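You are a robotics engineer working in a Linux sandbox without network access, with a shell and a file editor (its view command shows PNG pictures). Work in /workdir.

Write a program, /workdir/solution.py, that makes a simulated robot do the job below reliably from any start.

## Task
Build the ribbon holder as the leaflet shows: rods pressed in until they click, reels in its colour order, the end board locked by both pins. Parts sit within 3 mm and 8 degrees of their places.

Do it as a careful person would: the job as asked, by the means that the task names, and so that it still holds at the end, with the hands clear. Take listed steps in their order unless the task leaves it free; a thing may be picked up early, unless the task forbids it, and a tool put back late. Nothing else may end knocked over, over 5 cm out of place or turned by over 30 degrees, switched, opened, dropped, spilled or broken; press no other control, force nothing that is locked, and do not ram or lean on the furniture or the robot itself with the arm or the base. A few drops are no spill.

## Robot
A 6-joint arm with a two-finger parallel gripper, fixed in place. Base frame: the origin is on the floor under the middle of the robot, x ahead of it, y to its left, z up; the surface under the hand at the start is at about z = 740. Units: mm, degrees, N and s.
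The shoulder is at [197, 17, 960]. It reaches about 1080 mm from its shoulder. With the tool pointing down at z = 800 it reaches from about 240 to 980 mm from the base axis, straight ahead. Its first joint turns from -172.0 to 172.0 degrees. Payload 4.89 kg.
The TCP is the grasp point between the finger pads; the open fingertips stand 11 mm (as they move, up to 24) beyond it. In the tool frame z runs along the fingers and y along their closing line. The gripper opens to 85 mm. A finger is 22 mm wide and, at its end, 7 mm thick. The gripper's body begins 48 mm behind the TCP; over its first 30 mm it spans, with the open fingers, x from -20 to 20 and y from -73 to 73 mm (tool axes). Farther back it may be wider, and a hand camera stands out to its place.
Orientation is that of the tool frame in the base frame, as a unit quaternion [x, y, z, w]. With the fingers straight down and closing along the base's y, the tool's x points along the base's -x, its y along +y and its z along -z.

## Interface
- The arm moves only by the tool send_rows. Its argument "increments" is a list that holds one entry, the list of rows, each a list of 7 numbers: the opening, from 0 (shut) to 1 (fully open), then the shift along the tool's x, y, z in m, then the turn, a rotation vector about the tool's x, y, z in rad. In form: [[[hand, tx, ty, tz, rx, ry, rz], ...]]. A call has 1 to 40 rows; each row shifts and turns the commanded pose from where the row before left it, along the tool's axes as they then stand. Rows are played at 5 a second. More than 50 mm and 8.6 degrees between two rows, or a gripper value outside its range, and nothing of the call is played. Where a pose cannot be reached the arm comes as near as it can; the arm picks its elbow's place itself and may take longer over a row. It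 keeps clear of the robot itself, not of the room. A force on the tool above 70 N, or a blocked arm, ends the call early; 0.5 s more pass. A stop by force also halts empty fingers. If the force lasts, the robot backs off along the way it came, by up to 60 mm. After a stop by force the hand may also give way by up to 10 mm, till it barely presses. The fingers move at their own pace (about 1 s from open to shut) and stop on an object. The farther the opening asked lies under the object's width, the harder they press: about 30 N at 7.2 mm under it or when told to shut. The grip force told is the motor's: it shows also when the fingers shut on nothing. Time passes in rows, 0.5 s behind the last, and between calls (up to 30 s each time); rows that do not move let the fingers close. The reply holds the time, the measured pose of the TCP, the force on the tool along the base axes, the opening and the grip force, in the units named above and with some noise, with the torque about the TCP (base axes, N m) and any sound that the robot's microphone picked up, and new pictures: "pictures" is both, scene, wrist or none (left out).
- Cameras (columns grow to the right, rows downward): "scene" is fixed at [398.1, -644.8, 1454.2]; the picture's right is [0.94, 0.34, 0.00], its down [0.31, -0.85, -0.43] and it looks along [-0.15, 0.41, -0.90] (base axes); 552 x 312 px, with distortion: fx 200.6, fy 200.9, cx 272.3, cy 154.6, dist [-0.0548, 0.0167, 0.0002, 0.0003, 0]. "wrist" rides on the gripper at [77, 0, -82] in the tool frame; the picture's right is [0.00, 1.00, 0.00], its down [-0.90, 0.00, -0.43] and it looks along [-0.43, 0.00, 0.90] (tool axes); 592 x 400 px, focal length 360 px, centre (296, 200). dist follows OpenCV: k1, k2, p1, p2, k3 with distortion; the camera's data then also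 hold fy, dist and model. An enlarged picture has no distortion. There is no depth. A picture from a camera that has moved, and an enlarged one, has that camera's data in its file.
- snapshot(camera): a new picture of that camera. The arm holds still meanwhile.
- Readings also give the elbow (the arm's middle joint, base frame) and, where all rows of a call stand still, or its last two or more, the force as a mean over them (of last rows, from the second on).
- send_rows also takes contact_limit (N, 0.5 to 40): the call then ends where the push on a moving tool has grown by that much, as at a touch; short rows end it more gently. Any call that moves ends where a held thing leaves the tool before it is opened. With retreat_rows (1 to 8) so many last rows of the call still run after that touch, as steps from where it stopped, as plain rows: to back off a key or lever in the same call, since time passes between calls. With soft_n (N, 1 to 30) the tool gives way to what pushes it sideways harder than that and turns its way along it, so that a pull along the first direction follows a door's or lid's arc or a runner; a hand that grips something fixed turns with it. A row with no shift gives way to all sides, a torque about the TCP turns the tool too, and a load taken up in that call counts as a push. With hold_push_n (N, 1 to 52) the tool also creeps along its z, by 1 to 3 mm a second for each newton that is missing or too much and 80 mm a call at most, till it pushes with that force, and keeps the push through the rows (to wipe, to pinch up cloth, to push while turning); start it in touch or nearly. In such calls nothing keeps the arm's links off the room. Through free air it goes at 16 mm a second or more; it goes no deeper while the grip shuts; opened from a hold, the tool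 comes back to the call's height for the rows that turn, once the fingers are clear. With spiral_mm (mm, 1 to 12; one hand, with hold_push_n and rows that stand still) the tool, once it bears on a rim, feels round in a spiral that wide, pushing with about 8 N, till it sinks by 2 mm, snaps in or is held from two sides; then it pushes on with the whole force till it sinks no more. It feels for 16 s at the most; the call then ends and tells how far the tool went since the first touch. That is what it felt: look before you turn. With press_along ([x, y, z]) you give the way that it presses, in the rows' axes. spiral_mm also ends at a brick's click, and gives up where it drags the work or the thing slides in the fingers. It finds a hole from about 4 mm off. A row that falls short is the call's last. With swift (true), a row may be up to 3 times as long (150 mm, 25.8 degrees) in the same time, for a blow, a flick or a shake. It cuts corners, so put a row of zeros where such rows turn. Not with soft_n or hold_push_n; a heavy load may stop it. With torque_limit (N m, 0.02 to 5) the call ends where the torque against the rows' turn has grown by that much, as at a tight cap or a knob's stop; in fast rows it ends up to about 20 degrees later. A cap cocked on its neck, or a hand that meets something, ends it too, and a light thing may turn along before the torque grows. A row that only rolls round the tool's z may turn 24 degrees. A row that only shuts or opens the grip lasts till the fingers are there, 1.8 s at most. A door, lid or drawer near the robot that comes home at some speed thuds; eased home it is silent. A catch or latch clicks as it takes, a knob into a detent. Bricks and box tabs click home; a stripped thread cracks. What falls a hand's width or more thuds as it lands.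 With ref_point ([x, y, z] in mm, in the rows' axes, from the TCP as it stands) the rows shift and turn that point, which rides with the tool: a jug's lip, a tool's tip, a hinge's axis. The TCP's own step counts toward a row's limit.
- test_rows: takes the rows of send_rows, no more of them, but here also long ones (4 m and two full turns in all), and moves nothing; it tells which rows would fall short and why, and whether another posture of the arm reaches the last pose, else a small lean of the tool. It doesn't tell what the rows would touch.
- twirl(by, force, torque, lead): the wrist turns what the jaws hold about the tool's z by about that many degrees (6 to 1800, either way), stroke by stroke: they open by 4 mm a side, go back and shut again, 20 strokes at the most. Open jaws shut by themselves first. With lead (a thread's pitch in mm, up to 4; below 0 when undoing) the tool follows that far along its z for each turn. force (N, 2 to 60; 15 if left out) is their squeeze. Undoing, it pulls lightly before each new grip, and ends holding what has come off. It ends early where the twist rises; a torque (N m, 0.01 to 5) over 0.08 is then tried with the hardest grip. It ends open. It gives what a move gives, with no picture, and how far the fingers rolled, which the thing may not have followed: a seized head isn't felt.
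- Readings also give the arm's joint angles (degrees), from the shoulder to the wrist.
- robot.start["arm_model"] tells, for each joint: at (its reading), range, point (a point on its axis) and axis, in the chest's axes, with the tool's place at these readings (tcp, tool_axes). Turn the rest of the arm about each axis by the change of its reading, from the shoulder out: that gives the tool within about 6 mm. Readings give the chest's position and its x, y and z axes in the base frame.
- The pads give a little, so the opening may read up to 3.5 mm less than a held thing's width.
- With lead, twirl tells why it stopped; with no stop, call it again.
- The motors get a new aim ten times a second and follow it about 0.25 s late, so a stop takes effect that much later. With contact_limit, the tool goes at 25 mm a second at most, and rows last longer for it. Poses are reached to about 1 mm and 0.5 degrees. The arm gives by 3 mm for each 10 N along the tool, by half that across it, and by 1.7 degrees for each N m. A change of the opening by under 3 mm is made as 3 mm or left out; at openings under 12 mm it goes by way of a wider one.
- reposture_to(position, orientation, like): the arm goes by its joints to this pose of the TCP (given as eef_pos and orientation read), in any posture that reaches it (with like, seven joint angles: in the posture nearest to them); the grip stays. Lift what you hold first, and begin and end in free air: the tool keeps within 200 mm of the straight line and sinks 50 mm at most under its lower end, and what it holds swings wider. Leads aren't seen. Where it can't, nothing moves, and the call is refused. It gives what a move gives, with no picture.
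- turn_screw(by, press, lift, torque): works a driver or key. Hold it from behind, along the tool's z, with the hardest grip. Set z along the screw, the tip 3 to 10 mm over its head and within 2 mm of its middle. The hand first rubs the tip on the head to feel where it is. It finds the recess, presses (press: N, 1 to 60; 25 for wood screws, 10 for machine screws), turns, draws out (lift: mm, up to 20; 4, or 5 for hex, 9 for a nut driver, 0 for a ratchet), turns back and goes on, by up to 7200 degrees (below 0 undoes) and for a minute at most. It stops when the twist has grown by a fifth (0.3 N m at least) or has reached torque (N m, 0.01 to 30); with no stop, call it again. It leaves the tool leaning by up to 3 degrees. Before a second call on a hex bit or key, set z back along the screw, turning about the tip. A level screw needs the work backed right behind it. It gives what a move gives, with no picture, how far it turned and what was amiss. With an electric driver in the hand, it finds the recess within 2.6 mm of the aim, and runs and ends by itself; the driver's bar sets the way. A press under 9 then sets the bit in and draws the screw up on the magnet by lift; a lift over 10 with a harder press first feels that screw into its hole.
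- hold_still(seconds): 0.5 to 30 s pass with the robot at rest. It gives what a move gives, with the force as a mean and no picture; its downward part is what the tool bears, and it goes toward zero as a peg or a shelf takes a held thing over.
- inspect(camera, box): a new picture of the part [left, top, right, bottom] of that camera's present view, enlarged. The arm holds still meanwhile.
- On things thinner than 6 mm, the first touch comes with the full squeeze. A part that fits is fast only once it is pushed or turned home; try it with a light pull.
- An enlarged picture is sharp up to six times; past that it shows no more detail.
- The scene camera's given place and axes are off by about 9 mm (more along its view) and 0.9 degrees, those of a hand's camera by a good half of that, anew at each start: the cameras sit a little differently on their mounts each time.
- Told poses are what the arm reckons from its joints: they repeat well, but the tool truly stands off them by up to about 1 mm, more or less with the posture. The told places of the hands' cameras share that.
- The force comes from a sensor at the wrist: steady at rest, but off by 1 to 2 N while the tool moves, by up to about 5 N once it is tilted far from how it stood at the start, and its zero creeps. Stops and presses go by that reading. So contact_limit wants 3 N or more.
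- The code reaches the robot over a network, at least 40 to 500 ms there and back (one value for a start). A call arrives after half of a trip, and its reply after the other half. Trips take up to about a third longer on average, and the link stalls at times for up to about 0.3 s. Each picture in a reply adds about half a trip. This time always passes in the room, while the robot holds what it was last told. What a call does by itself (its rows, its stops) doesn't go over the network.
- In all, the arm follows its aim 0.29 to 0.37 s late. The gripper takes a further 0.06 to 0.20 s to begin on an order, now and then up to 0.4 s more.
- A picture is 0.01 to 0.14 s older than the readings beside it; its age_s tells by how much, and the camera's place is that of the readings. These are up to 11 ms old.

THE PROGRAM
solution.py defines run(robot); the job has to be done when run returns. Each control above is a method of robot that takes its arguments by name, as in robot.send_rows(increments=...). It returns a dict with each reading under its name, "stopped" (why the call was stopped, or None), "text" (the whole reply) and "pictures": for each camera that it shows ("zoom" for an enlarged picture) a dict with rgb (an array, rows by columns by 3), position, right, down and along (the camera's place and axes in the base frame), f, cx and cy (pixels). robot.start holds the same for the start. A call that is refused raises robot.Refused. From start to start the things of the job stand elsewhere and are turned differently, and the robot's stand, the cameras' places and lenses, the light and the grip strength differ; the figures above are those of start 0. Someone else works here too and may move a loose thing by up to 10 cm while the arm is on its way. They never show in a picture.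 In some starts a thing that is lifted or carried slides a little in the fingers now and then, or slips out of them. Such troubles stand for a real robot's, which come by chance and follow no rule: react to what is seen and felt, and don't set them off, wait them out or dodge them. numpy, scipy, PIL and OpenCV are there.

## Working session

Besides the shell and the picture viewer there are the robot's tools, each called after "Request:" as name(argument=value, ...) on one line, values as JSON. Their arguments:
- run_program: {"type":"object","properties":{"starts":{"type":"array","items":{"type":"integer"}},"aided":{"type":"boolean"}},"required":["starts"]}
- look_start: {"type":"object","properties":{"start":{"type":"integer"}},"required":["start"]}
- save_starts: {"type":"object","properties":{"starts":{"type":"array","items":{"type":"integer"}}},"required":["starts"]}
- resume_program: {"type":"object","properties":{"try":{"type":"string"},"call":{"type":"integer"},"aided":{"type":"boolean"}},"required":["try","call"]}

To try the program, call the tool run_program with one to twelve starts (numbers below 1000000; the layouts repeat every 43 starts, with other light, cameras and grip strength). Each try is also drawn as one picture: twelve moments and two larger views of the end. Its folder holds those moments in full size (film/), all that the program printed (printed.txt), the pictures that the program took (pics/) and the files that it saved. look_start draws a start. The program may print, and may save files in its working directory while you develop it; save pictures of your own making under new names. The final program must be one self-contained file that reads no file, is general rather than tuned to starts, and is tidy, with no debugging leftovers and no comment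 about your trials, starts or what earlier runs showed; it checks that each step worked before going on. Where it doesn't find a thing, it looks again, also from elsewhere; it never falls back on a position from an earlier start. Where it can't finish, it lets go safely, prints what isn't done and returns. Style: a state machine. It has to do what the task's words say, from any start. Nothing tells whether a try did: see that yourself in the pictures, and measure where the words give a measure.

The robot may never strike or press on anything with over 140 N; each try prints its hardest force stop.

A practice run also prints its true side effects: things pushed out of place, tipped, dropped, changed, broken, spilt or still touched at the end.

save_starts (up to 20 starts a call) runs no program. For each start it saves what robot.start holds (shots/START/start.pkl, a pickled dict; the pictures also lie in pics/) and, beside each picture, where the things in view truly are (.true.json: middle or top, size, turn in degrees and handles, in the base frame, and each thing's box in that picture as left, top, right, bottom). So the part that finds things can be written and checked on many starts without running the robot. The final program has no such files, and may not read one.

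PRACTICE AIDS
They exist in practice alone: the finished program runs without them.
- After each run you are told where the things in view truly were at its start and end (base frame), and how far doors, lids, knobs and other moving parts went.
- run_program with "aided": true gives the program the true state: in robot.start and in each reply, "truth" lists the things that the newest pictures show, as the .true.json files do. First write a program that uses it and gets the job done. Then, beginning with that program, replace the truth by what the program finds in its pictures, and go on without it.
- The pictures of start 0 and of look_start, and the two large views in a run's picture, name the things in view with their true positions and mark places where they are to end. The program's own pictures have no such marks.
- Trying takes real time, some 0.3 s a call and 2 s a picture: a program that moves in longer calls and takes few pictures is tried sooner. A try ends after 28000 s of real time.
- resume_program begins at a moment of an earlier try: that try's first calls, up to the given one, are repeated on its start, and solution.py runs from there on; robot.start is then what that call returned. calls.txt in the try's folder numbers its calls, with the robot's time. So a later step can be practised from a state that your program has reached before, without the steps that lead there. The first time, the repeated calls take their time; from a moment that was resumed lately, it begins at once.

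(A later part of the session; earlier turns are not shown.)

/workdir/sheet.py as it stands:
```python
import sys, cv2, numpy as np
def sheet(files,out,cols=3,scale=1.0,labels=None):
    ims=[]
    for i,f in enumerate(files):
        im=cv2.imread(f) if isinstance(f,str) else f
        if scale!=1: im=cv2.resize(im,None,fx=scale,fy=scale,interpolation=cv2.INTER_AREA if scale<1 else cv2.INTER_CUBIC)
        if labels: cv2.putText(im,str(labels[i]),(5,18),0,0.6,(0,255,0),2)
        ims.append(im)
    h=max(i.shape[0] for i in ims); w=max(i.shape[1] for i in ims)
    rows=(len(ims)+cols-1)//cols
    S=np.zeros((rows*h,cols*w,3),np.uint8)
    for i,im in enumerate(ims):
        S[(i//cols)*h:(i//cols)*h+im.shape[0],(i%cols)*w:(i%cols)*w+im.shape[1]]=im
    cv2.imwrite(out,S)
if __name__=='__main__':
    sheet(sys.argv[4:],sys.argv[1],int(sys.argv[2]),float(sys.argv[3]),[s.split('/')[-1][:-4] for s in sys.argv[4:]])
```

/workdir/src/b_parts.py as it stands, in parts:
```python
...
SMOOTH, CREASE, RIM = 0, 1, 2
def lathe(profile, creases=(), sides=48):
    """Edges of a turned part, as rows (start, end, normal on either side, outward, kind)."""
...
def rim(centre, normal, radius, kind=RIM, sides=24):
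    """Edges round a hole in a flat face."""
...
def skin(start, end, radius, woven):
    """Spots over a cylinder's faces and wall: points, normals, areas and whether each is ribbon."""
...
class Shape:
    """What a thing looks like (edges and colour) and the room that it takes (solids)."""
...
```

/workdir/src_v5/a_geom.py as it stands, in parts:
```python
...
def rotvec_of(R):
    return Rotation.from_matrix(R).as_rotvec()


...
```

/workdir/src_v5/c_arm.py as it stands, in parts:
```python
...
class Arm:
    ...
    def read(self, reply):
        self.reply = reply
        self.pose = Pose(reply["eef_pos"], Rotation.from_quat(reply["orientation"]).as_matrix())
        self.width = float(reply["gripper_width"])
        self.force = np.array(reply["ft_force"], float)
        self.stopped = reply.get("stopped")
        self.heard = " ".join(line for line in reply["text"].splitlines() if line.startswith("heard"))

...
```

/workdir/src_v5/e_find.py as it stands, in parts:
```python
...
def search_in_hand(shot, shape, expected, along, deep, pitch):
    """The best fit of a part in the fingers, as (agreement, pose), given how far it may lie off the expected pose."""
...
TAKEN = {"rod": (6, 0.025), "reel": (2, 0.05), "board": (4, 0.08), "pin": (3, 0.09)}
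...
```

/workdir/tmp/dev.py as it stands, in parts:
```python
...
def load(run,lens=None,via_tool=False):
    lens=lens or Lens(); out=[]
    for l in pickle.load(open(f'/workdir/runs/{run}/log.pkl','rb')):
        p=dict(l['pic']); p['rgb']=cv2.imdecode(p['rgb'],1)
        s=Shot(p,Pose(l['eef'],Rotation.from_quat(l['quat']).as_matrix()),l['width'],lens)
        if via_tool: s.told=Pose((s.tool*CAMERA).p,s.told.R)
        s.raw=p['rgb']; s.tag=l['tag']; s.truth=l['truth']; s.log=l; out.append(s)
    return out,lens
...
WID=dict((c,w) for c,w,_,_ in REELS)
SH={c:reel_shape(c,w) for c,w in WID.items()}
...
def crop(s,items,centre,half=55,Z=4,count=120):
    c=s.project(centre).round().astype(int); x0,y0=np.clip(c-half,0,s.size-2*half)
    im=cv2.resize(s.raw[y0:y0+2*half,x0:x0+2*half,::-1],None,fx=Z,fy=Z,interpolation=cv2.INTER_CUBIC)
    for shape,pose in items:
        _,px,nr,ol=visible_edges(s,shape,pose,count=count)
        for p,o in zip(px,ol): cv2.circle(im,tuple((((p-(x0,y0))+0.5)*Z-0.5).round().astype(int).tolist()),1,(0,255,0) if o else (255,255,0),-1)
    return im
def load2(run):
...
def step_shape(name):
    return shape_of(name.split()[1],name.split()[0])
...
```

```bash
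cd /workdir && cat src/d_sight.py; sed -n '/^def find_in_hand/,/^def /p' src/e_find.py; cat tmp/dev.py
```

```text
# ---------------------------------------------------------------- pictures

class Lens:
    """What is learnt about the hand camera: how it really sits, and its colour cast."""

    def __init__(self):
        self.mount = Pose()
        self.balance = np.ones(3, np.float32)


class Shot:
    """One picture of the hand camera."""

    def __init__(self, picture, tool, opening, lens):
        self.lens, self.tool, self.opening = lens, tool, opening
        U, _, V = np.linalg.svd(np.array([picture[name] for name in ("right", "down", "along")], float).T)
        self.told = Pose(tool.at(CAMERA.p), U @ V)
        self.f, self.centre = picture["f"], np.array([picture["cx"], picture["cy"]]) - 0.5
        self.rgb = cv2.GaussianBlur(np.asarray(picture["rgb"], np.float32), (0, 0), 0.8)
        self.size = np.array(self.rgb.shape[1::-1])
        self.colours = {}
        self.open_view = np.ones(self.rgb.shape[:2], np.uint8)
        for piece in finger_pieces(opening):
            hull = cv2.convexHull(np.clip(self.project(tool.at(loft(piece, (2, 2, 2)))), -5000, 5000).astype(np.int32))
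            cv2.fillConvexPoly(self.open_view, hull, 0)
        self.open_view = cv2.erode(self.open_view, np.ones((5, 5), np.uint8))

    @property
    def camera(self):
        return self.told * self.lens.mount

    def project(self, points):
        q = self.camera.local(points)
        return self.f * q[..., :2] / np.maximum(q[..., 2:], 1.0) + self.centre

    def rays(self, pixels):
        flat = (np.asarray(pixels, float) - self.centre) / self.f
        return np.concatenate([flat, np.ones_like(flat[..., :1])], -1) @ self.camera.R.T

    def on_level(self, pixels, z):
        rays, eye = self.rays(pixels), self.camera.p
        return eye + rays * (z - eye[2]) / np.minimum(rays[..., 2:], -1e-3)

    def scale(self, point):
        """Pixels to a millimetre at that point."""
        return self.f / max(self.camera.local(point)[2], 1.0)

    def sample(self, image, pixels):
        pixels = np.asarray(pixels, np.float32)
        flat = pixels.reshape(len(pixels), -1, 2)
        values = cv2.remap(image, flat[..., 0], flat[..., 1], cv2.INTER_LINEAR, borderMode=cv2.BORDER_REPLICATE)
        return values.reshape(pixels.shape[:-1] + image.shape[2:])

    def shows(self, pixels, border=3):
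        inside = np.all((pixels > border) & (pixels < self.size - 1 - border), -1)
        column, row = np.clip(np.round(pixels), 0, self.size - 1).astype(int).T
        return inside & (self.open_view[row, column] > 0)

    def colour(self, name):
        """How much each pixel is of that colour, from 0 to 1."""
        if name not in self.colours:
            hue, saturation, value = cv2.split(cv2.cvtColor(self.rgb * self.lens.balance, cv2.COLOR_RGB2HSV))
            self.colours[name] = likeness(name, hue, saturation, value).astype(np.float32)
        return self.colours[name]

    def whiteness(self, points):
        return self.sample(self.colour("white"), self.project(points)).mean()


def ramp(values, low, high):
    return np.clip((values - low) / (high - low), 0, 1)


# colour: middle hue, half range of the hue, least saturation
HUES = {"purple": (270, 22, 0.32), "orange": (18, 6.5, 0.66), "pink": (335, 13, 0.32), "red": (358, 10, 0.52),
        "yellow": (43, 7, 0.7), "green": (135, 35, 0.28), "blue": (224, 20, 0.35), "wood": (32, 12, 0.2),
        "glossy red": (0, 17, 0.22)}


def likeness(name, hue, saturation, value):
    if name == "white":
        return ramp(saturation, 0.34, 0.22) * ramp(value, 50, 90)
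    if name == "bright white":
        return ramp(saturation, 0.17, 0.1) * ramp(value, 80, 110)
    if name == "pale wood":
        return 2.5 * np.log(value + 10) + 3 * likeness("wood", hue, saturation, value)
    middle, half, least = HUES[name]
    return (ramp(np.abs(wrap(hue - middle)), half + 3, half - 3) * ramp(saturation, least - 0.08, least + 0.08)
            * ramp(value, 14, 30))


# ---------------------------------------------------------------- fitting a shape to pictures

class Matches:
    """Points of a shape (in its own frame) and the picture lines that they should lie on."""

    def __init__(self, shot, points, normals, targets, weights):
        self.shot, self.points, self.normals, self.targets, self.weights = shot, points, normals, targets, weights


def visible_edges(shot, shape, pose, others=(), count=180):
    """Evenly spread points of the edges that the shot shows: points, pixels, outward normals, is outline."""
    eye = pose.local(shot.camera.p)
    sight = unit(eye - shape.start)
    left, right = (shape.left * sight).sum(1), (shape.right * sight).sum(1)
    facing = np.minimum(left, right)
    outline = ((left * right <= 0) & (left != right)) | ((shape.style == RIM) & (facing > 0.25))
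    chosen = np.flatnonzero(outline | ((shape.style == CREASE) & (facing > 0.15)))
    along = shot.project(pose.at(shape.end[chosen])) - shot.project(pose.at(shape.start[chosen]))
    lengths = np.minimum(np.linalg.norm(along, axis=1), 600) * np.where(shape.style[chosen] == RIM, 2.5, 1) + 1e-6
    ends = np.cumsum(lengths)
    marks = (np.arange(count) + 0.5) / count * ends[-1]
    k = np.searchsorted(ends, marks)
    edge, share = chosen[k], 1 - (ends[k] - marks) / lengths[k]
    points = shape.start[edge] + share[:, None] * (shape.end[edge] - shape.start[edge])
    world = pose.at(points)
    pixels, normals = shot.project(world), unit(along[k][:, ::-1] * (1, -1))
    outward = shot.project(pose.at(points + 0.2 * unit(shape.outward[edge]))) - pixels
    normals *= np.where((outward * normals).sum(1) < 0, -1, 1)[:, None]
    depths = np.r_[1.5, 3, 5, np.arange(8, 110, 5.0)]
    to_eye = unit(shot.camera.p - world)[:, None] * depths[:, None]
    clear = distance_to([shape.at(pose), *others], world[:, None] + to_eye, 1.0).min(1) > -0.25
    backed = (shape.style[edge] == SMOOTH) & (shape.at(pose).distance(world[:, None] - to_eye[:, :8]).min(1) < -0.6)
    keep = clear & ~backed & shot.shows(pixels)
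    return points[keep], pixels[keep], normals[keep], outline[edge][keep]


def find_edges(shot, colour, pixels, normals, outline, reach):
    """Offsets along the normals to the likeliest edges, and how plain each is (0 to 1)."""
    offsets = np.arange(-reach - 2.5, reach + 2.51, 0.5)
    lines = pixels[:, None] + normals[:, None] * offsets[:, None]
    rgb, member = shot.sample(shot.rgb, lines), shot.sample(shot.colour(colour), lines)
    slope = np.linalg.norm(rgb[:, 2:] - rgb[:, :-2], axis=2)[:, 3:-3] / np.sqrt(rgb[:, 4:-4].mean(2) / 128 + 0.1)
    drop = np.clip(member[:, :-8] - member[:, 8:], -0.2, 1)
    fitting = np.where(outline[:, None], 0.25 + 0.75 * drop, 0.6)
    peak = (slope[:, 1:-1] >= slope[:, :-2]) & (slope[:, 1:-1] > slope[:, 2:])
    offsets = offsets[5:-5]
    score = np.minimum(slope, 40 + slope / 5)[:, 1:-1] * fitting[:, 1:-1] * np.exp(-0.5 * (offsets / reach) ** 2) * peak
    rows, k = np.arange(len(pixels)), score.argmax(1)
    a, b, c = slope[rows, k], slope[rows, k + 1], slope[rows, k + 2]
    found = offsets[k] + 0.25 * np.clip((a - c) / np.minimum(a - 2 * b + c, -1e-6), -1, 1)
    return found, ramp(b, 3, 9) * (score[rows, k] > 0) * np.clip(2 * fitting[rows, k + 1], 0.1, 1)


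def match_edges(shot, shape, pose, others, reach):
    points, pixels, normals, outline = visible_edges(shot, shape, pose, others)
    if not len(points):
        return Matches(shot, points, normals, pixels, np.zeros(0))
    offsets, plain = find_edges(shot, shape.edge_colour, pixels, normals, outline, reach)
    return Matches(shot, points, normals, pixels + normals * offsets[:, None], plain * np.where(outline, 1, 0.5))


class Guess:
    """A pose with how far it may be off: shifts (mm) along and turns (degrees) about the axes of basis."""

    def __init__(self, pose, shifts, turns, basis=np.eye(3)):
        self.pose, self.basis = pose, basis
        self.spread = np.r_[shifts, np.radians(turns)]


MOUNT_SPREAD = np.r_[7, 7, 7, np.radians([0.8, 0.8, 0.8])]


def improve(pose, guess, matches, slack, lens=None):
    """One robust least squares step on the pose and, with lens, on the camera's mount."""
    size = 6 if lens is None else 12
    off = np.r_[(pose.p - guess.pose.p) @ guess.basis, rotvec_of(pose.R @ guess.pose.R.T) @ guess.basis]
    spread = guess.spread
    if lens is not None:
        off, spread = np.r_[off, lens.mount.p, rotvec_of(lens.mount.R)], np.r_[spread, MOUNT_SPREAD]
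    H, g = np.diag(1 / spread ** 2), off / spread ** 2
    for m in matches:
        camera, world = m.shot.camera, pose.at(m.points)
        q = camera.local(world)
        miss = ((m.shot.project(world) - m.targets) * m.normals).sum(1)
        pull = m.shot.f / q[:, 2:] * np.c_[m.normals, -(m.normals * q[:, :2]).sum(1) / q[:, 2]]
        in_room = pull @ camera.R.T
        J = np.c_[in_room @ guess.basis, np.cross(world - pose.p, in_room) @ guess.basis, -pull, np.cross(pull, q)][:, :size]
        weights = m.weights / (1 + (miss / slack) ** 2) / slack ** 2 * min(1.0, 60.0 / max(len(miss), 1))
        H, g = H + (J.T * weights) @ J, g + (J.T * weights) @ miss
    step = -np.linalg.solve(H, g)
    if lens is not None:
        lens.mount = lens.mount * Pose(step[6:9], turn(step[9:]))
    return Pose(pose.p + guess.basis @ step[:3], turn(guess.basis @ step[3:6]) @ pose.R)


def fit_edges(shots, shape, guess, reaches, others=(), start=None, lens=None):
    """Draws the shape's edges on to those in the shots, searching less far each round."""
    pose = guess.pose if start is None else start
    for reach in reaches:
        matches = [match_edges(shot, shape, pose, others, reach) for shot in shots]
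        for slack in (reach / 2, reach / 4, reach / 5):
            pose = improve(pose, guess, matches, max(slack, 0.4), lens)
    return pose


def support(shot, shape, pose, others=(), within=1.3):
    """The share of the shape's visible outline that the shot bears out, and the share that is in view."""
    _, pixels, normals, outline = visible_edges(shot, shape, pose, others)
    if outline.sum() < 8:
        return 0.0, 0.0
    offsets, plain = find_edges(shot, shape.edge_colour, pixels[outline], normals[outline], outline[outline], 2.5)
    return float(np.mean(plain * (np.abs(offsets) < within))), len(pixels) / 180.0


# ---------------------------------------------------------------- finding the holder

def dark_spots(shot, level):
    """Places on a level where the picture shows a dark spot of a pin hole's size on white."""
    grey = shot.rgb.mean(2)
    width = int(18 * shot.f / (shot.camera.p[2] - level)) | 1
    around = cv2.morphologyEx(grey, cv2.MORPH_CLOSE, cv2.getStructuringElement(cv2.MORPH_ELLIPSE, (width, width)))
    _, _, stats, middles = cv2.connectedComponentsWithStats(((grey < 0.55 * around) & (around > 80)).astype(np.uint8))
    ring = 11 * np.c_[np.cos(np.arange(12) * np.pi / 6), np.sin(np.arange(12) * np.pi / 6), np.zeros(12)]
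    spots = []
    for (_, _, w, h, area), middle in zip(stats[1:], middles[1:]):
        spot = shot.on_level(middle, level)
        across = 12 * shot.scale(spot)
        if 0.5 * across < max(w, h) < 1.5 * across and area > 0.45 * w * h:
            if shot.whiteness(spot + ring) > 0.7:
                spots.append(spot)
    return spots


def find_holder(shot):
    """The holder's pose from its two pin holes and its white plate, or None."""
    spots = dark_spots(shot, TABLE_Z + PLATE_TOP)
    inside = grid(np.arange(70, 150, 10), np.arange(-48, 49, 12), [PLATE_TOP])
    outside = np.r_[grid(np.arange(90, 150, 10), (-96, 96), [0]), grid([170], np.arange(-60, 61, 15), [0])]
    best, best_support = None, 0.55
    for a in spots:
        for b in spots:
            if abs(np.linalg.norm(a - b) - 2 * PIN_Y) > 9:
                continue
            R = rot_z(heading(a - b) - 90)
            pose = Pose((a + b) / 2 - R @ (PIN_X, 0, PLATE_TOP), R)
            if shot.whiteness(pose.at(inside)) > 0.75 and shot.whiteness(pose.at(outside)) < 0.5:
                pose = fit_edges([shot], HOLDER, Guess(pose, (8, 8, 8), (0.5, 0.5, 4)), (6, 4, 3, 2))
                share, _ = support(shot, HOLDER, pose)
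                if share > best_support:
                    best, best_support = pose, share
    return best


def reel_bearing(picture, centre):
    """The heading, from the arm's base, at which the room camera sees most purple and pink, or None."""
    rgb = cv2.GaussianBlur(np.asarray(picture["rgb"], np.float32), (0, 0), 0.8)
    hue, saturation, value = cv2.split(cv2.cvtColor(rgb, cv2.COLOR_RGB2HSV))
    rows, columns = np.nonzero((hue > 250) & (hue < 340) & (saturation > 0.3) & (value > 50))
    rays = (np.outer((columns - picture["cx"]) / picture["f"], picture["right"])
            + np.outer((rows - picture["cy"]) / picture["f"], picture["down"]) + picture["along"])
    rays = rays[rays[:, 2] < -0.1]
    points = picture["position"] + rays * (TABLE_Z + 40 - picture["position"][2]) / rays[:, 2:] - centre
    points = points[np.hypot(points[:, 0], points[:, 1]) < 1100]
    return float(np.median(heading(points.T))) if len(points) > 5 else None


def white_balance(shots, holder):
    """Gains that make the holder's plate grey."""
    plate = holder.at(grid(np.arange(40, 150, 10), np.arange(-48, 49, 12), [PLATE_TOP]))
    seen = np.concatenate([shot.sample(shot.rgb, shot.project(plate))[shot.shows(shot.project(plate))] for shot in shots])
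    seen = seen[np.argsort(seen.max(1))[:len(seen) // 2]]
    return np.median(seen.mean(1, keepdims=True) / seen, axis=0).astype(np.float32)
def find_in_hand(shot, shape, expected):
    """How a part lies in the fingers, as (agreement, pose): much as it was taken, unless it has plainly slid."""
    along, margin = TAKEN[shape.kind]
    fits = []
    for way in [expected] + [expected * Pose(R=rot_z(180))] * (shape is ROD):
        share, slid = search_in_hand(shot, shape, way, 6, 4, 8)
        fits += [search_in_hand(shot, shape, way, along, 0.6, 0.5), (share - margin, slid)]
    return max(fits, key=lambda fit: fit[0])
import sys,pickle,time,glob,json; sys.path.insert(0,'/workdir')
src=''.join(open(f).read() for f in sorted(glob.glob('/workdir/src/[a-y]_*.py')))
exec(compile(src,'all','exec'))
from sheet import sheet
def load(run,lens=None,via_tool=False):
    lens=lens or Lens(); out=[]
    for l in pickle.load(open(f'/workdir/runs/{run}/log.pkl','rb')):
        p=dict(l['pic']); p['rgb']=cv2.imdecode(p['rgb'],1)
        s=Shot(p,Pose(l['eef'],Rotation.from_quat(l['quat']).as_matrix()),l['width'],lens)
        if via_tool: s.told=Pose((s.tool*CAMERA).p,s.told.R)
        s.raw=p['rgb']; s.tag=l['tag']; s.truth=l['truth']; s.log=l; out.append(s)
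    return out,lens
def draw(s,items,im=None):
    im=s.raw[...,::-1].copy() if im is None else im
    for shape,pose,*col in items:
        _,px,_,ol=visible_edges(s,shape,pose)
        for p,o in zip(px,ol): cv2.circle(im,tuple((p*4).round().astype(int).tolist()),3,col[0] if col else (0,255,0) if o else (255,255,0),-1,cv2.LINE_AA,2)
    return im
RUNS=[0,2,4,6,8,9,11,14,22,28,29,36]
import os
def calibrated(n):
    sh,lens=load(f'010_start{n}')
    f=f'/workdir/tmp/cal{n}.pkl'
    if os.path.exists(f):
        a,b,c,d=pickle.load(open(f,'rb')); lens.mount=Pose(a,b); H=Pose(c,d)
    else:
        H=[h for h in (find_holder(s) for s in sh if s.tag=='find') if h is not None][0]
        H.p[2]=740
        H=fit_edges([s for s in sh if s.tag in('cal','work')],HOLDER,Guess(H,(15,15,4),(.1,.1,3)),(16,12,9,6,4,3,2,2),lens=lens)
        pickle.dump((lens.mount.p,lens.mount.R,H.p,H.R),open(f,'wb'))
    things={}
    for s in sh:
        for t in s.truth or []: things[t['name'],tuple(t['centre'])]=t
    return sh,lens,H,list(things.values())
WID=dict((c,w) for c,w,_,_ in REELS)
SH={c:reel_shape(c,w) for c,w in WID.items()}
def true_item(t):
    n=t['name']; c=np.array(t['centre'],float)
    if 'ribbon reel' in n: return SH[n.split()[0]],Pose(c,rot_z(t['yaw']+98))
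    if n=='locking pin': return PIN,Pose(c,rot_y(-90))
    if n=='holder rod': return ROD,Pose(c,rot_z(t['yaw']+180))
    if n=='end board': return BOARD,Pose(c,rot_z(t['yaw']))
    return None,None
def crop(s,items,centre,half=55,Z=4,count=120):
    c=s.project(centre).round().astype(int); x0,y0=np.clip(c-half,0,s.size-2*half)
    im=cv2.resize(s.raw[y0:y0+2*half,x0:x0+2*half,::-1],None,fx=Z,fy=Z,interpolation=cv2.INTER_CUBIC)
    for shape,pose in items:
        _,px,nr,ol=visible_edges(s,shape,pose,count=count)
        for p,o in zip(px,ol): cv2.circle(im,tuple((((p-(x0,y0))+0.5)*Z-0.5).round().astype(int).tolist()),1,(0,255,0) if o else (255,255,0),-1)
    return im
def load2(run):
    out=[]
    for l in pickle.load(open(f'/workdir/runs/{run}/log.pkl','rb')):
        p=dict(l['pic']); p['rgb']=cv2.imdecode(p['rgb'],1)
        out.append((l,p))
    lens=Lens(); lens.mount=Pose(*out[-1][0]['mount']); lens.balance=out[-1][0]['balance']
    shots=[]
    for l,p in out:
        s=Shot(p,Pose(l['eef'],Rotation.from_quat(l['quat']).as_matrix()),l['width'],lens)
        s.raw=p['rgb']; s.tag=l['tag']; s.step=l['step']; s.truth=l['truth']; s.log=l
        s.held=l['held'] and Pose(*l['held']); s.H=l['holder'] and Pose(*l['holder'])
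        s.things=[(shape_of(k,c),Pose(p_,R),m) for k,c,p_,R,m in l['things'] or []]
        shots.append(s)
    return shots
def shape_of(kind,colour=None):
    return {'rod':ROD,'pin':PIN,'board':BOARD}.get(kind) or SH[colour]
def step_shape(name):
    return shape_of(name.split()[1],name.split()[0])
def draw2(s,items,Z=1.5):
    im=cv2.resize(s.raw[...,::-1],None,fx=Z,fy=Z,interpolation=cv2.INTER_CUBIC)
    for shape,pose,*col in items:
        _,px,nr,ol=visible_edges(s,shape,pose)
        for p,o in zip(px,ol): cv2.circle(im,tuple((((p+0.5)*Z-0.5)*4).round().astype(int).tolist()),4,col[0] if col else (0,255,0) if o else (255,255,0),-1,cv2.LINE_AA,2)
    return im
np.set_printoptions(suppress=True,linewidth=170,precision=1)
```

```bash
cd /workdir && grep -n "^def \|^[A-Z_]* = " src/e_find.py; sed -n '/^def edge_contrast/,/^def align_rod/p' src/e_find.py | head -60; sed -n '/^TAKEN/,/^def find_in_hand/p' src/e_find.py; grep -B3 -A3 "^TAKEN" src/e_find.py | head -8; sed -n '/carry purple/,/put_down/p' runs/035_start161/trace.txt | cut -c1-190
```

```text
5:COMPASS = np.c_[np.cos(np.arange(24) * np.pi / 12), np.sin(np.arange(24) * np.pi / 12)]
6:STANDING = rot_y(-90)
9:def patches(shot, colour, gap, least, hidden):
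19:def match_surface(shot, shape, pose, maps, span):
34:def surface_maps(shot, colour, scale):
48:def roundness(shot, a, b):
58:def borne_out(shot, shape, pose, others):
67:def levelled(shape, pose):
76:def askew(shape, pose):
80:def fit_freely(shots, shape, pose, others, reaches):
86:def settle(shots, shape, pose, others, reaches=(6, 4, 3, 2), height=None):
98:def sighting(shot, shape, pose, others, fallen, reaches=(6, 4, 3, 2)):
103:def attitudes(shape, fallen):
113:def find_round(shot, shape, others, hidden, fallen):
134:def silhouettes(shot, placed, margin):
145:def find_board(shot, others, hidden):
158:def holes(shot, hidden):
168:def find_fallen_board(shot, others, hidden):
190:def bar_sides(picture, valid):
197:def rod_candidates(shot, level, hidden):
223:def centre_rod(shot, pose):
233:def end_contrast(shot, pose, shifts):
247:def align_rod(shots, pose, trust):
257:def find_rods(shot, shots, hidden):
270:def find_leaflet(shots, holder):
295:def edge_contrast(shot, shape, pose, shifts, others=()):
309:def agreement(shot, shape, pose, others):
320:def search_in_hand(shot, shape, expected, along, deep, pitch):
338:TAKEN = {"rod": (6, 0.025), "reel": (2, 0.05), "board": (4, 0.08), "pin": (3, 0.09)}
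341:def find_in_hand(shot, shape, expected):
def edge_contrast(shot, shape, pose, shifts, others=()):
    """For each shift of the shape: how much the picture changes across its edges, from 0 to 1."""
    points, _, normals, outline = visible_edges(shot, shape, pose, others, 120)
    if len(points) < 8:
        return np.zeros(len(shifts))
    pixels = shot.project(pose.at(points) + shifts[:, None])
    sides = pixels - 2 * normals, pixels + 2 * normals
    inner, outer = (shot.sample(shot.rgb, side) for side in sides)
    contrast = ramp(np.linalg.norm(inner - outer, axis=2) / np.sqrt((inner + outer).mean(2) / 256 + 0.1), 4, 30)
    drop = np.subtract(*(shot.sample(shot.colour(shape.edge_colour), side) for side in sides))
    contrast *= np.where(outline, 0.4 + 0.6 * np.clip(drop, 0, 1), 0.7)
    return np.where(shot.shows(pixels.reshape(-1, 2)).reshape(contrast.shape), contrast, 0.3).mean(1)


def agreement(shot, shape, pose, others):
    """How closely the shape's edges lie on those of the picture, from 0 to 1."""
    _, pixels, normals, outline = visible_edges(shot, shape, pose, others)
    if len(pixels) < 12:
        return 0.0
    offsets, plain = find_edges(shot, shape.edge_colour, pixels, normals, outline, 2.5)
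    if shape.skin is not None:
        plain -= outline * shot.sample(shot.colour(shape.edge_colour), pixels + 4 * normals)
    return float(np.average(plain * np.exp(-0.5 * (offsets / 0.8) ** 2), weights=np.where(outline, 1, 0.5)))


def search_in_hand(shot, shape, expected, along, deep, pitch):
    """The best fit of a part in the fingers, as (agreement, pose), given how far it may lie off the expected pose."""
    axes = shot.tool.R
    shaded = [Body([Box((-90, -20, -20), (12, 20, 40))], shot.tool)] if shape is ROD else []
    shifts = grid(np.arange(-3, 3.01, 0.8 / along) * along, (-0.6, 0.6), np.arange(-int(3 * deep), int(3 * deep) + 1))
    peaks = []
    for angle in 2.0 * np.arange(-int(1.5 * pitch), int(1.5 * pitch) + 1):
        pose = Pose(expected.p, turn(axes[:, 1] * np.radians(angle)) @ expected.R)
        unlikely = (shifts[:, 0] / along) ** 2 + (shifts[:, 2] / deep) ** 2 + (angle / pitch) ** 2
        scores = edge_contrast(shot, shape, pose, shifts @ axes.T, shaded) - 0.005 * unlikely
        peaks.append((scores.max(), pose.shifted(axes @ shifts[scores.argmax()])))
    guess = Guess(expected, (along, 1.5, deep), (0.7, pitch, 0.7), axes)
    starts = [expected] + [pose for _, pose in sorted(peaks, key=lambda peak: -peak[0])[:4]]
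    fits = [fit_edges([shot], shape, guess, (4, 3, 2), shaded, start) for start in starts]
    return max(((agreement(shot, shape, pose, shaded), pose) for pose in fits), key=lambda fit: fit[0])


# kind: how far off it may have been taken, across the fingers, and how much better a slid pose has to fit
TAKEN = {"rod": (6, 0.025), "reel": (2, 0.05), "board": (4, 0.08), "pin": (3, 0.09)}


def find_in_hand(shot, shape, expected):
    """How a part lies in the fingers, as (agreement, pose): much as it was taken, unless it has plainly slid."""
    along, margin = TAKEN[shape.kind]
    fits = []
    for way in [expected] + [expected * Pose(R=rot_z(180))] * (shape is ROD):
        share, slid = search_in_hand(shot, shape, way, 6, 4, 8)
        fits += [search_in_hand(shot, shape, way, along, 0.6, 0.5), (share - margin, slid)]
    return max(fits, key=lambda fit: fit[0])
TAKEN = {"rod": (6, 0.025), "reel": (2, 0.05), "board": (4, 0.08), "pin": (3, 0.09)}


def find_in_hand(shot, shape, expected):


# kind: how far off it may have been taken, across the fingers, and how much better a slid pose has to fit
TAKEN = {"rod": (6, 0.025), "reel": (2, 0.05), "board": (4, 0.08), "pin": (3, 0.09)}


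def find_in_hand(shot, shape, expected):
[114s c70] carry purple reel
     measure 0.64 shift [ 1.9 -0.5 -3. ] turn [0.2 9.9 0.2] holder [-0.4 -0.   0.6] w 53.7 true-est [-1.7 -0.9 -2.9] tilt 91
     measure 0.58 shift [ 0.2 -0.2  0. ] turn [ 0.1 -0.   0.1] holder [-0.4 -0.   0.3] w 53.7 true-est [-2.3 -0.8 -2.4] tilt 101
[127s c77] fit_reel purple reel
     rows 33 lim 8 tcp [127.1  38.6  58.1] off [107.1   0.2  -0.4] F [-3.3  0.7  1.6] w 53.7 stopped in row 8: the force on the tool changed by as much as was aske []
[129s c78] back_off purple reel
     rows 6 lim 20 tcp [149.3  38.3  58. ] off [129.3  -0.   -0.5] F [ 0.3 -1.   1.8] w 53.7  []
[131s c79] carry purple reel
     measure 0.6 shift [-0.3 -0.1 -0.1] turn [ 0.2 -0.   0. ] holder [-0.5  0.   0.2] w 53.7 true-est [-2.8 -1.1 -1.4] tilt 100
[139s c84] fit_reel purple reel
     rows 33 lim 8 tcp [127.3  39.   57.9] off [107.2   0.7  -0.3] F [-3.4 -0.7 -0.9] w 53.7 stopped in row 7: the force on the tool changed by as much as was aske []
     rows 28 lim 8 tcp [126.5  38.9  57.7] off [106.4   0.5   0.5] F [-4.   0.1  0.7] w 53.7 stopped in row 3: the force on the tool changed by as much as was aske []
[143s c87] back_off purple reel
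     rows 6 lim 20 tcp [149.2  38.7  57.9] off [129.    0.3   0.7] F [0.6 0.  0.9] w 53.7  []
[145s c88] carry purple reel
     measure 0.55 shift [ 0.3 -0.1 -0.1] turn [0.1 0.  0. ] holder [-0.4  0.  -0. ] w 53.7 true-est [-2.5 -1.5 -2. ] tilt 101
[153s c93] fit_reel purple reel
     rows 33 lim 8 tcp [126.4  38.4  58. ] off [106.4   0.2  -0. ] F [-3.8  0.8  1. ] w 53.7 stopped in row 8: the force on the tool changed by as much as was aske []
[155s c94] back_off purple reel
     rows 6 lim 20 tcp [149.9  37.8  58.2] off [129.9  -0.4   0.2] F [ 0.4 -1.3  1. ] w 53.7  []
[157s c95] put_down purple reel
[207s c120] carry purple reel
     measure 0.63 shift [-0.2 -0.4 -0.2] turn [-0.  -0.1  0.4] holder [-0.5 -0.1  0.1] w 53.7 true-est [ 0.5  0.1 -0.7] tilt 90
[216s c125] fit_reel purple reel
     rows 33 lim 8 tcp [22.1 38.3 59.4] off [ 0.2 -0.7 -0.7] F [1.  0.2 0.7] w 53.7  []
[224s c126] let_go purple reel
[228s c129] check purple reel
     proud 0.2 true-est [ 0.9  0.1 -1.6] tilt 90
[230s c131] next_step purple reel
[230s c131] locate orange reel
     confirm True reel [-275.3 -152.2   35.5] moved [0.3 0.5] axis [-56.9   6.4  -0.2] true-est [0.6 0.3 0.1] tilt 90
[234s c133] approach orange reel
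     confirm True reel [-275.6 -151.9   35.5] moved [0.4 0.4] axis [56.9 -6.5  0.6] true-est [ 0.8 -0.   0.1] tilt 90
     grasp mounts 54 70 tcp [-270.6 -152.5   43.3] z [-3.6  0.4 -9.3] y [-1.1 -9.9  0. ]
[237s c135] take orange reel
     rows 10 lim 5 tcp [-270.4 -153.1   42.8] off None F [ 0.3 -0.6  1.4] w 70.5  []
     rows 6 lim 20 tcp [-270.3 -153.2   64.4] off [-292.2 -191.     4.9] F [ 0.5 -1.1 -0.1] w 53.7  []
[245s c139] carry orange reel
     measure 0.62 shift [-0.3 -0.2 -0.4] turn [ 0.   0.3 -0.1] holder [-0.5 -0.   0.5] w 53.7 true-est [ 1.   0.1 -0.2] tilt 91
[255s c144] fit_reel orange reel
     rows 25 lim 8 tcp [56.6 38.8 58.6] off [-0.9 -0.2 -0.6] F [ 1.  -0.7  0.3] w 53.7  []
     rows 2 lim 8 tcp [57.4 39.  58.7] off [-0.  -0.  -0.6] F [ 0.8 -0.6  0.8] w 53.7  []
[262s c146] let_go orange reel
[266s c149] check orange reel
     proud -0.2 true-est [-0.1  0.1 -1.5] tilt 90
[268s c151] next_step orange reel
[268s c151] locate pink reel
     confirm True reel [-165.2  -76.    35.6] moved [0.4 0.4] axis [-56.9   6.6  -0.2] true-est [ 0.4  0.  -0.1] tilt 90
[270s c153] approach pink reel
     confirm True reel [-165.4  -75.8   36. ] moved [0.5 0.1] axis [56.9 -6.6  0.3] true-est [ 0.7 -0.1 -0.5] tilt 90
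     grasp mounts 54 70 tcp [-160.4  -76.4   43.8] z [-3.7  0.4 -9.3] y [-1.2 -9.9  0. ]
[273s c155] take pink reel
     rows 10 lim 5 tcp [-160.   -77.2   44.5] off None F [ 0.6 -1.   0.5] w 70.5  []
     rows 6 lim 20 tcp [-160.2  -77.    65.4] off [-216.9 -114.9    5.4] F [ 0.1 -0.7  0.3] w 53.7  []
[281s c159] carry pink reel
     measure 0.55 shift [-0.4 -0.2  0.2] turn [ 0.1 -0.1  0.5] holder [-0.4 -0.2  0.5] w 53.7 true-est [ 0.3 -0.4 -0.8] tilt 90
[290s c164] fit_reel pink reel
     rows 16 lim 8 tcp [91.9 38.1 60. ] off [-0.6 -0.9  0.1] F [0.9 1.6 0.6] w 53.7  []
     rows 2 lim 8 tcp [92.7 38.5 59.8] off [ 0.2 -0.5 -0.1] F [-0.   0.1  0.8] w 53.7  []
[296s c166] let_go pink reel
[300s c169] check pink reel
     proud 0.1 true-est [ 0.9  0.1 -1.5] tilt 90
[302s c171] next_step pink reel
[302s c171] locate red reel
     confirm True reel [-223.7  -69.2   35.4] moved [0.6 0.9] axis [-56.9   6.9  -0.4] true-est [-0.1  0.2 -0. ] tilt 90
[306s c173] approach red reel
     confirm True reel [-223.8  -69.1   35.3] moved [0.2 0.5] axis [56.9 -6.5  0.4] true-est [0.1 0.2 0. ] tilt 90
     grasp mounts 54 70 tcp [-216.3  -70.    43.2] z [-3.7  0.4 -9.3] y [-1.1 -9.9  0. ]
[308s c175] take red reel
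     rows 10 lim 5 tcp [-216.1  -70.3   44.1] off None F [ 0.1 -1.   1.3] w 70.5  []
     rows 6 lim 20 tcp [-215.9  -70.1   66. ] off [-310.5 -107.7    4.8] F [ 0.5 -1.3 -0.1] w 53.7  []
[316s c179] carry red reel
     measure 0.62 shift [-0.4 -0.1 -0.3] turn [0.2 0.3 0.2] holder [-0.8 -0.  -0.1] w 53.7 true-est [ 0.4  0.2 -0.6] tilt 90
[326s c184] fit_reel red reel
     rows 33 lim 8 tcp [ 20.8 -39.6  60. ] off [ 0.5 -0.3 -0.1] F [ 2.8 -0.2 -0.7] w 53.7  []
     rows 2 lim 8 tcp [ 21.  -39.8  59.9] off [ 0.6 -0.5 -0.2] F [ 4.2 -1.1  0.8] w 53.7  []
[334s c186] let_go red reel
[339s c189] check red reel
     proud -0.6 true-est [ 0.2  0.1 -1.3] tilt 90
[340s c191] next_step red reel
[340s c191] locate yellow reel
     confirm True reel [-132.4 -167.6   36. ] moved [0.7 0.3] axis [-56.9   7.   -0.3] true-est [ 0.6 -0.3 -0.2] tilt 90
[343s c193] approach yellow reel
     confirm True reel [-132.2 -168.4   35.8] moved [0.9 0.6] axis [56.9 -6.5  0.2] true-est [0.4 0.5 0.1] tilt 90
     grasp mounts 54 70 tcp [-127.1 -169.    43.6] z [-3.7  0.4 -9.3] y [-1.1 -9.9  0. ]
[346s c195] take yellow reel
     rows 10 lim 5 tcp [-127.9 -169.2   43.6] off None F [ 0.4 -0.4  1. ] w 70.5  []
     rows 6 lim 20 tcp [-127.9 -168.9   65.6] off [-144.  -131.1    5.6] F [-0.2 -0.5  0.1] w 53.7  []
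[354s c199] carry yellow reel
     measure 0.64 shift [ 0.1 -0.2 -1.1] turn [0.3 1.3 0.9] holder [-0.9 -0.  -0.1] w 53.7 true-est [-0.6  0.1 -1.2] tilt 90
[363s c204] fit_reel yellow reel
     rows 27 lim 8 tcp [ 43.  -38.8  59.9] off [0.8 0.4 1.3] F [ 2.4 -1.4 -0.1] w 53.7  []
     rows 2 lim 8 tcp [ 43.2 -38.9  59.7] off [1.  0.3 1.1] F [ 4.  -1.5 -0.8] w 53.7  []
[370s c206] let_go yellow reel
[375s c209] check yellow reel
     proud -0.3 true-est [-0.1  0.1 -1.3] tilt 90
[377s c211] next_step yellow reel
[377s c211] locate green reel
     confirm True reel [-283.1  -62.3   35.1] moved [0.4 0.2] axis [-56.9   6.4   0. ] true-est [0.4 0.4 0.2] tilt 90
[380s c213] approach green reel
     confirm True reel [-283.4  -62.6   34.9] moved [0.4 0.3] axis [56.9 -6.5  0.3] true-est [0.6 0.6 0.3] tilt 90
     grasp mounts 54 70 tcp [-278.3  -63.1   42.7] z [-3.7  0.4 -9.3] y [-1.1 -9.9  0. ]
[382s c215] take green reel
     rows 10 lim 5 tcp [-278.7  -63.2   43.5] off None F [ 0.1 -0.8  0.9] w 70.5  []
     rows 6 lim 20 tcp [-278.5  -63.    65.6] off [-321.5  -25.8    4.9] F [ 0.2 -0.4  0.2] w 53.7  []
[390s c219] carry green reel
     measure 0.65 shift [ 0.9 -0.5 -3.7] turn [ 0.1 10.9  0.2] holder [-1.1  0.   0. ] w 53.7 true-est [-1.7  0.6 -2.8] tilt 90
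     measure 0.73 shift [0.1 0.  0. ] turn [0.1 0.1 0.2] holder [-0.6 -0.1  0. ] w 53.7 true-est [-2.2  0.4 -1.9] tilt 101
[404s c226] fit_reel green reel
     rows 19 lim 8 tcp [125.7 -39.1  57.9] off [54.2  0.3  0.9] F [-1.8 -0.8  0.9] w 53.7 stopped in row 7: the force on the tool changed by as much as was aske []
[406s c227] back_off green reel
     rows 5 lim 20 tcp [144.1 -39.3  58.2] off [72.5  0.1  1.2] F [-0.4 -1.4  1. ] w 53.7  []
[408s c228] carry green reel
     measure 0.68 shift [-0.   0.1 -0.1] turn [-0.   0.3  0.2] holder [-0.6 -0.3  0.1] w 53.7 true-est [-2.4  0.4 -2.4] tilt 100
[415s c233] fit_reel green reel
     rows 20 lim 8 tcp [125.3 -39.6  57.6] off [53.8 -0.   0.5] F [-1.6  0.3  2.5] w 53.7 stopped in row 7: the force on the tool changed by as much as was aske []
     rows 15 lim 8 tcp [124.6 -39.3  57.7] off [53.1 -0.3 -0.2] F [-3.6 -0.2  1.1] w 53.7 stopped in row 3: the force on the tool changed by as much as was aske []
     rows 15 lim 8 tcp [124.6 -38.6  58.1] off [53.1 -0.3 -0.6] F [-2.  -2.5  0.2] w 53.7 stopped in row 3: the force on the tool changed by as much as was aske []
[422s c238] back_off green reel
     rows 5 lim 20 tcp [144.3 -39.2  58.1] off [72.8 -0.8 -0.5] F [ 0.1 -0.8  1. ] w 53.7  []
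[423s c239] carry green reel
     measure 0.7 shift [ 0.1 -0.3 -0. ] turn [-0.2  0.3 -0.1] holder [-1.1  0.   0. ] w 53.7 true-est [-2.8 -0.  -2.3] tilt 101
[431s c244] fit_reel green reel
     rows 19 lim 8 tcp [124.7 -39.5  57.5] off [53.7  0.1  0.6] F [-2.4 -0.5  2.4] w 53.7 stopped in row 7: the force on the tool changed by as much as was aske []
[433s c245] back_off green reel
     rows 5 lim 20 tcp [143.9 -40.3  57.7] off [72.9 -0.7  0.8] F [-0.2 -0.7  0.5] w 53.7  []
[434s c246] put_down green reel
```

```bash
cd /workdir && cat > tmp/ih1.py <<'E'
exec(open('/workdir/tmp/dev.py').read())
ims=[]
for run,steps in (('035_start161',('purple reel','green reel')),('034_start172',('purple reel',))):
    S=load2(run)
    for st in steps:
        s=next(s for s in S if s.tag=='carry' and s.step==st); shape=step_shape(st); e=s.tool*s.held
        a=search_in_hand(s,shape,e,TAKEN['reel'][0],0.6,0.5); b=search_in_hand(s,shape,e,6,4,8)
        print(run,st,a[0],b[0],np.degrees(rotvec_of(s.tool.R.T@b[1].R@e.R.T@s.tool.R)))
        ims.append(np.hstack([crop(s,it,e.p,half=100,Z=3,count=200) for it in ([],[(shape,a[1])],[(shape,b[1])])]))
cv2.imwrite('/workdir/tmp/ih1.png',np.vstack(ims[:2])[...,::-1][...,::-1])
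E
OMP_NUM_THREADS=1 python3 tmp/ih1.py
```

```text
035_start161 purple reel 0.5360411617730925 0.6895155195972714 [0.2 9.9 0.2]
035_start161 green reel 0.589356357631766 0.6955730989484465 [ 0.1 10.9  0.2]
034_start172 purple reel 0.6148722485074094 0.6721626218182091 [-0.1  4.5 -0.1]
```

View /workdir/tmp/ih1.png

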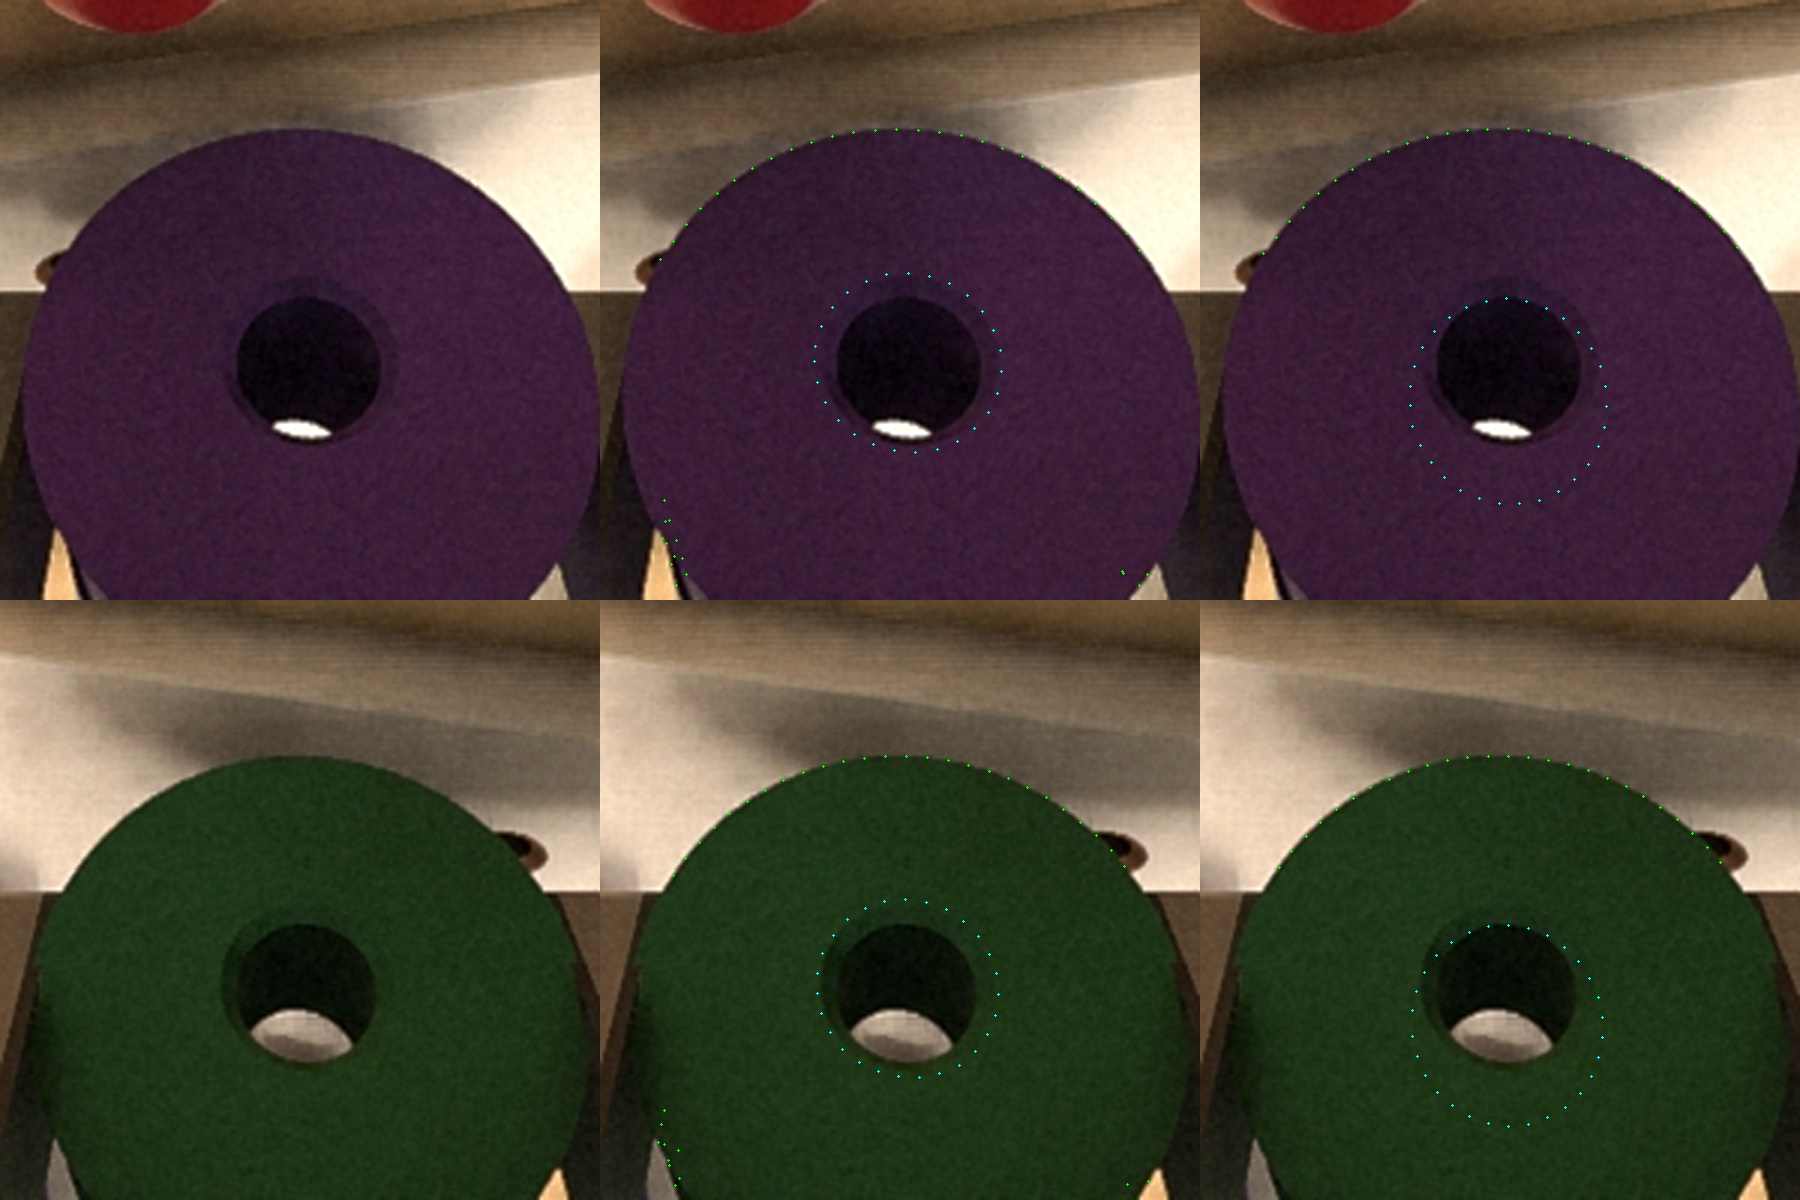

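```bash
cd /workdir && nproc && cat > tmp/ih2.py <<'E'
exec(open('/workdir/tmp/dev.py').read())
from multiprocessing import Pool
class Tube(Drum):
    def __init__(self,a,b,r,bore): super().__init__(a,b,r); self.bore=bore
    def distance(self,points): return np.maximum(super().distance(points), self.bore-np.hypot(points[...,1],points[...,2]))
def close(colour,mouth,bore,deep,far,style=CREASE):
    h=WID[colour]/2; inner=h-1.2
    edges = lathe([(-h, 0), (-h, 27), (-inner, 27), (-inner, 26.9)], (1,)) + lathe([(-inner, 25.5), (inner, 25.5)])
    edges += lathe([(inner, 26.9), (inner, 27), (h, 27), (h, 0)], (2,))
    for side in (-1,1):
        if mouth: edges+=rim((side*h,0,0),(side,0,0),mouth,CREASE)
        edges+=rim((side*(h-deep),0,0),(side,0,0),bore,style)
        if far: edges+=rim((-side*(h-deep),0,0),(side,0,0),bore,style)
    solids=[Tube(-h+deep,h-deep,25.5,bore),Tube(-h,-inner,27,8.5),Tube(inner,h,27,8.5)]
    return Shape('reel',colour,edges,solids,skin(-h,h,27,1))
VAR={'old':None,'near':(8.5,7,1.5,0),'near+far':(8.5,7,1.5,1),'nomouth':(0,7,1.5,1),'d2':(8.7,7,2,1)}
def work(run):
    out=[]; S=load2(run)
    for s in S:
        if s.tag not in('carry','put_down') or 'reel' not in s.step or s.held is None: continue
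        c=s.step.split()[0]; t=next((t for t in s.truth or [] if t['name'].startswith(c+' ')),None)
        if t is None: continue
        e=s.tool*s.held; row={}
        for k,v in VAR.items():
            shape=SH[c] if v is None else close(c,*v)
            a=search_in_hand(s,shape,e,2,0.6,0.5); b=search_in_hand(s,shape,e,6,4,8)
            row[k]=[np.r_[f[0],(np.array(t['centre'])-f[1].p)@s.H.R,np.degrees(np.arcsin(f[1].R[2,0])),t['tilt']-90] for f in (a,b)]
        out.append((run,s.step,s.log['call'],row))
    return out
if __name__=='__main__':
    runs=[d.split('/')[-1] for a in ('029','032','033','034','035') for d in sorted(glob.glob(f'/workdir/runs/{a}*'))]
    with Pool() as P: R=sum(P.map(work,runs,1),[])
    pickle.dump(R,open('/workdir/tmp/ih2.pkl','wb'))
E
cat > tmp/ih3.py <<'E'
import pickle,numpy as np,sys
np.set_printoptions(suppress=True,linewidth=200,precision=2)
R=pickle.load(open('/workdir/tmp/ih2.pkl','rb')); print(len(R))
for k in R[0][3]:
    A=np.array([r[3][k] for r in R])
    for m in (-1,0.02,0.05,0.08,9):
        f=np.where((A[:,1,0]-m>A[:,0,0])[:,None],A[:,1],A[:,0]); dt=np.abs(f[:,4])-np.abs(f[:,5])
        print(k.ljust(9),m,'share',np.percentile(f[:,0],[0,5,50]),'mean',f[:,1:4].mean(0),'sd',f[:,1:4].std(0),'tilt rms',round(np.sqrt(np.mean(dt**2)),2),'n>2.5',(np.abs(dt)>2.5).sum(),'n pos>2',(np.abs(f[:,1:4]).max(1)>2).sum())
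E
time OMP_NUM_THREADS=1 python3 tmp/ih2.py; python3 tmp/ih3.py
```

```text
2
Still running in the background as job /tmp/bash_jobs.1000/fa5438731f0f (pid 9481).
```

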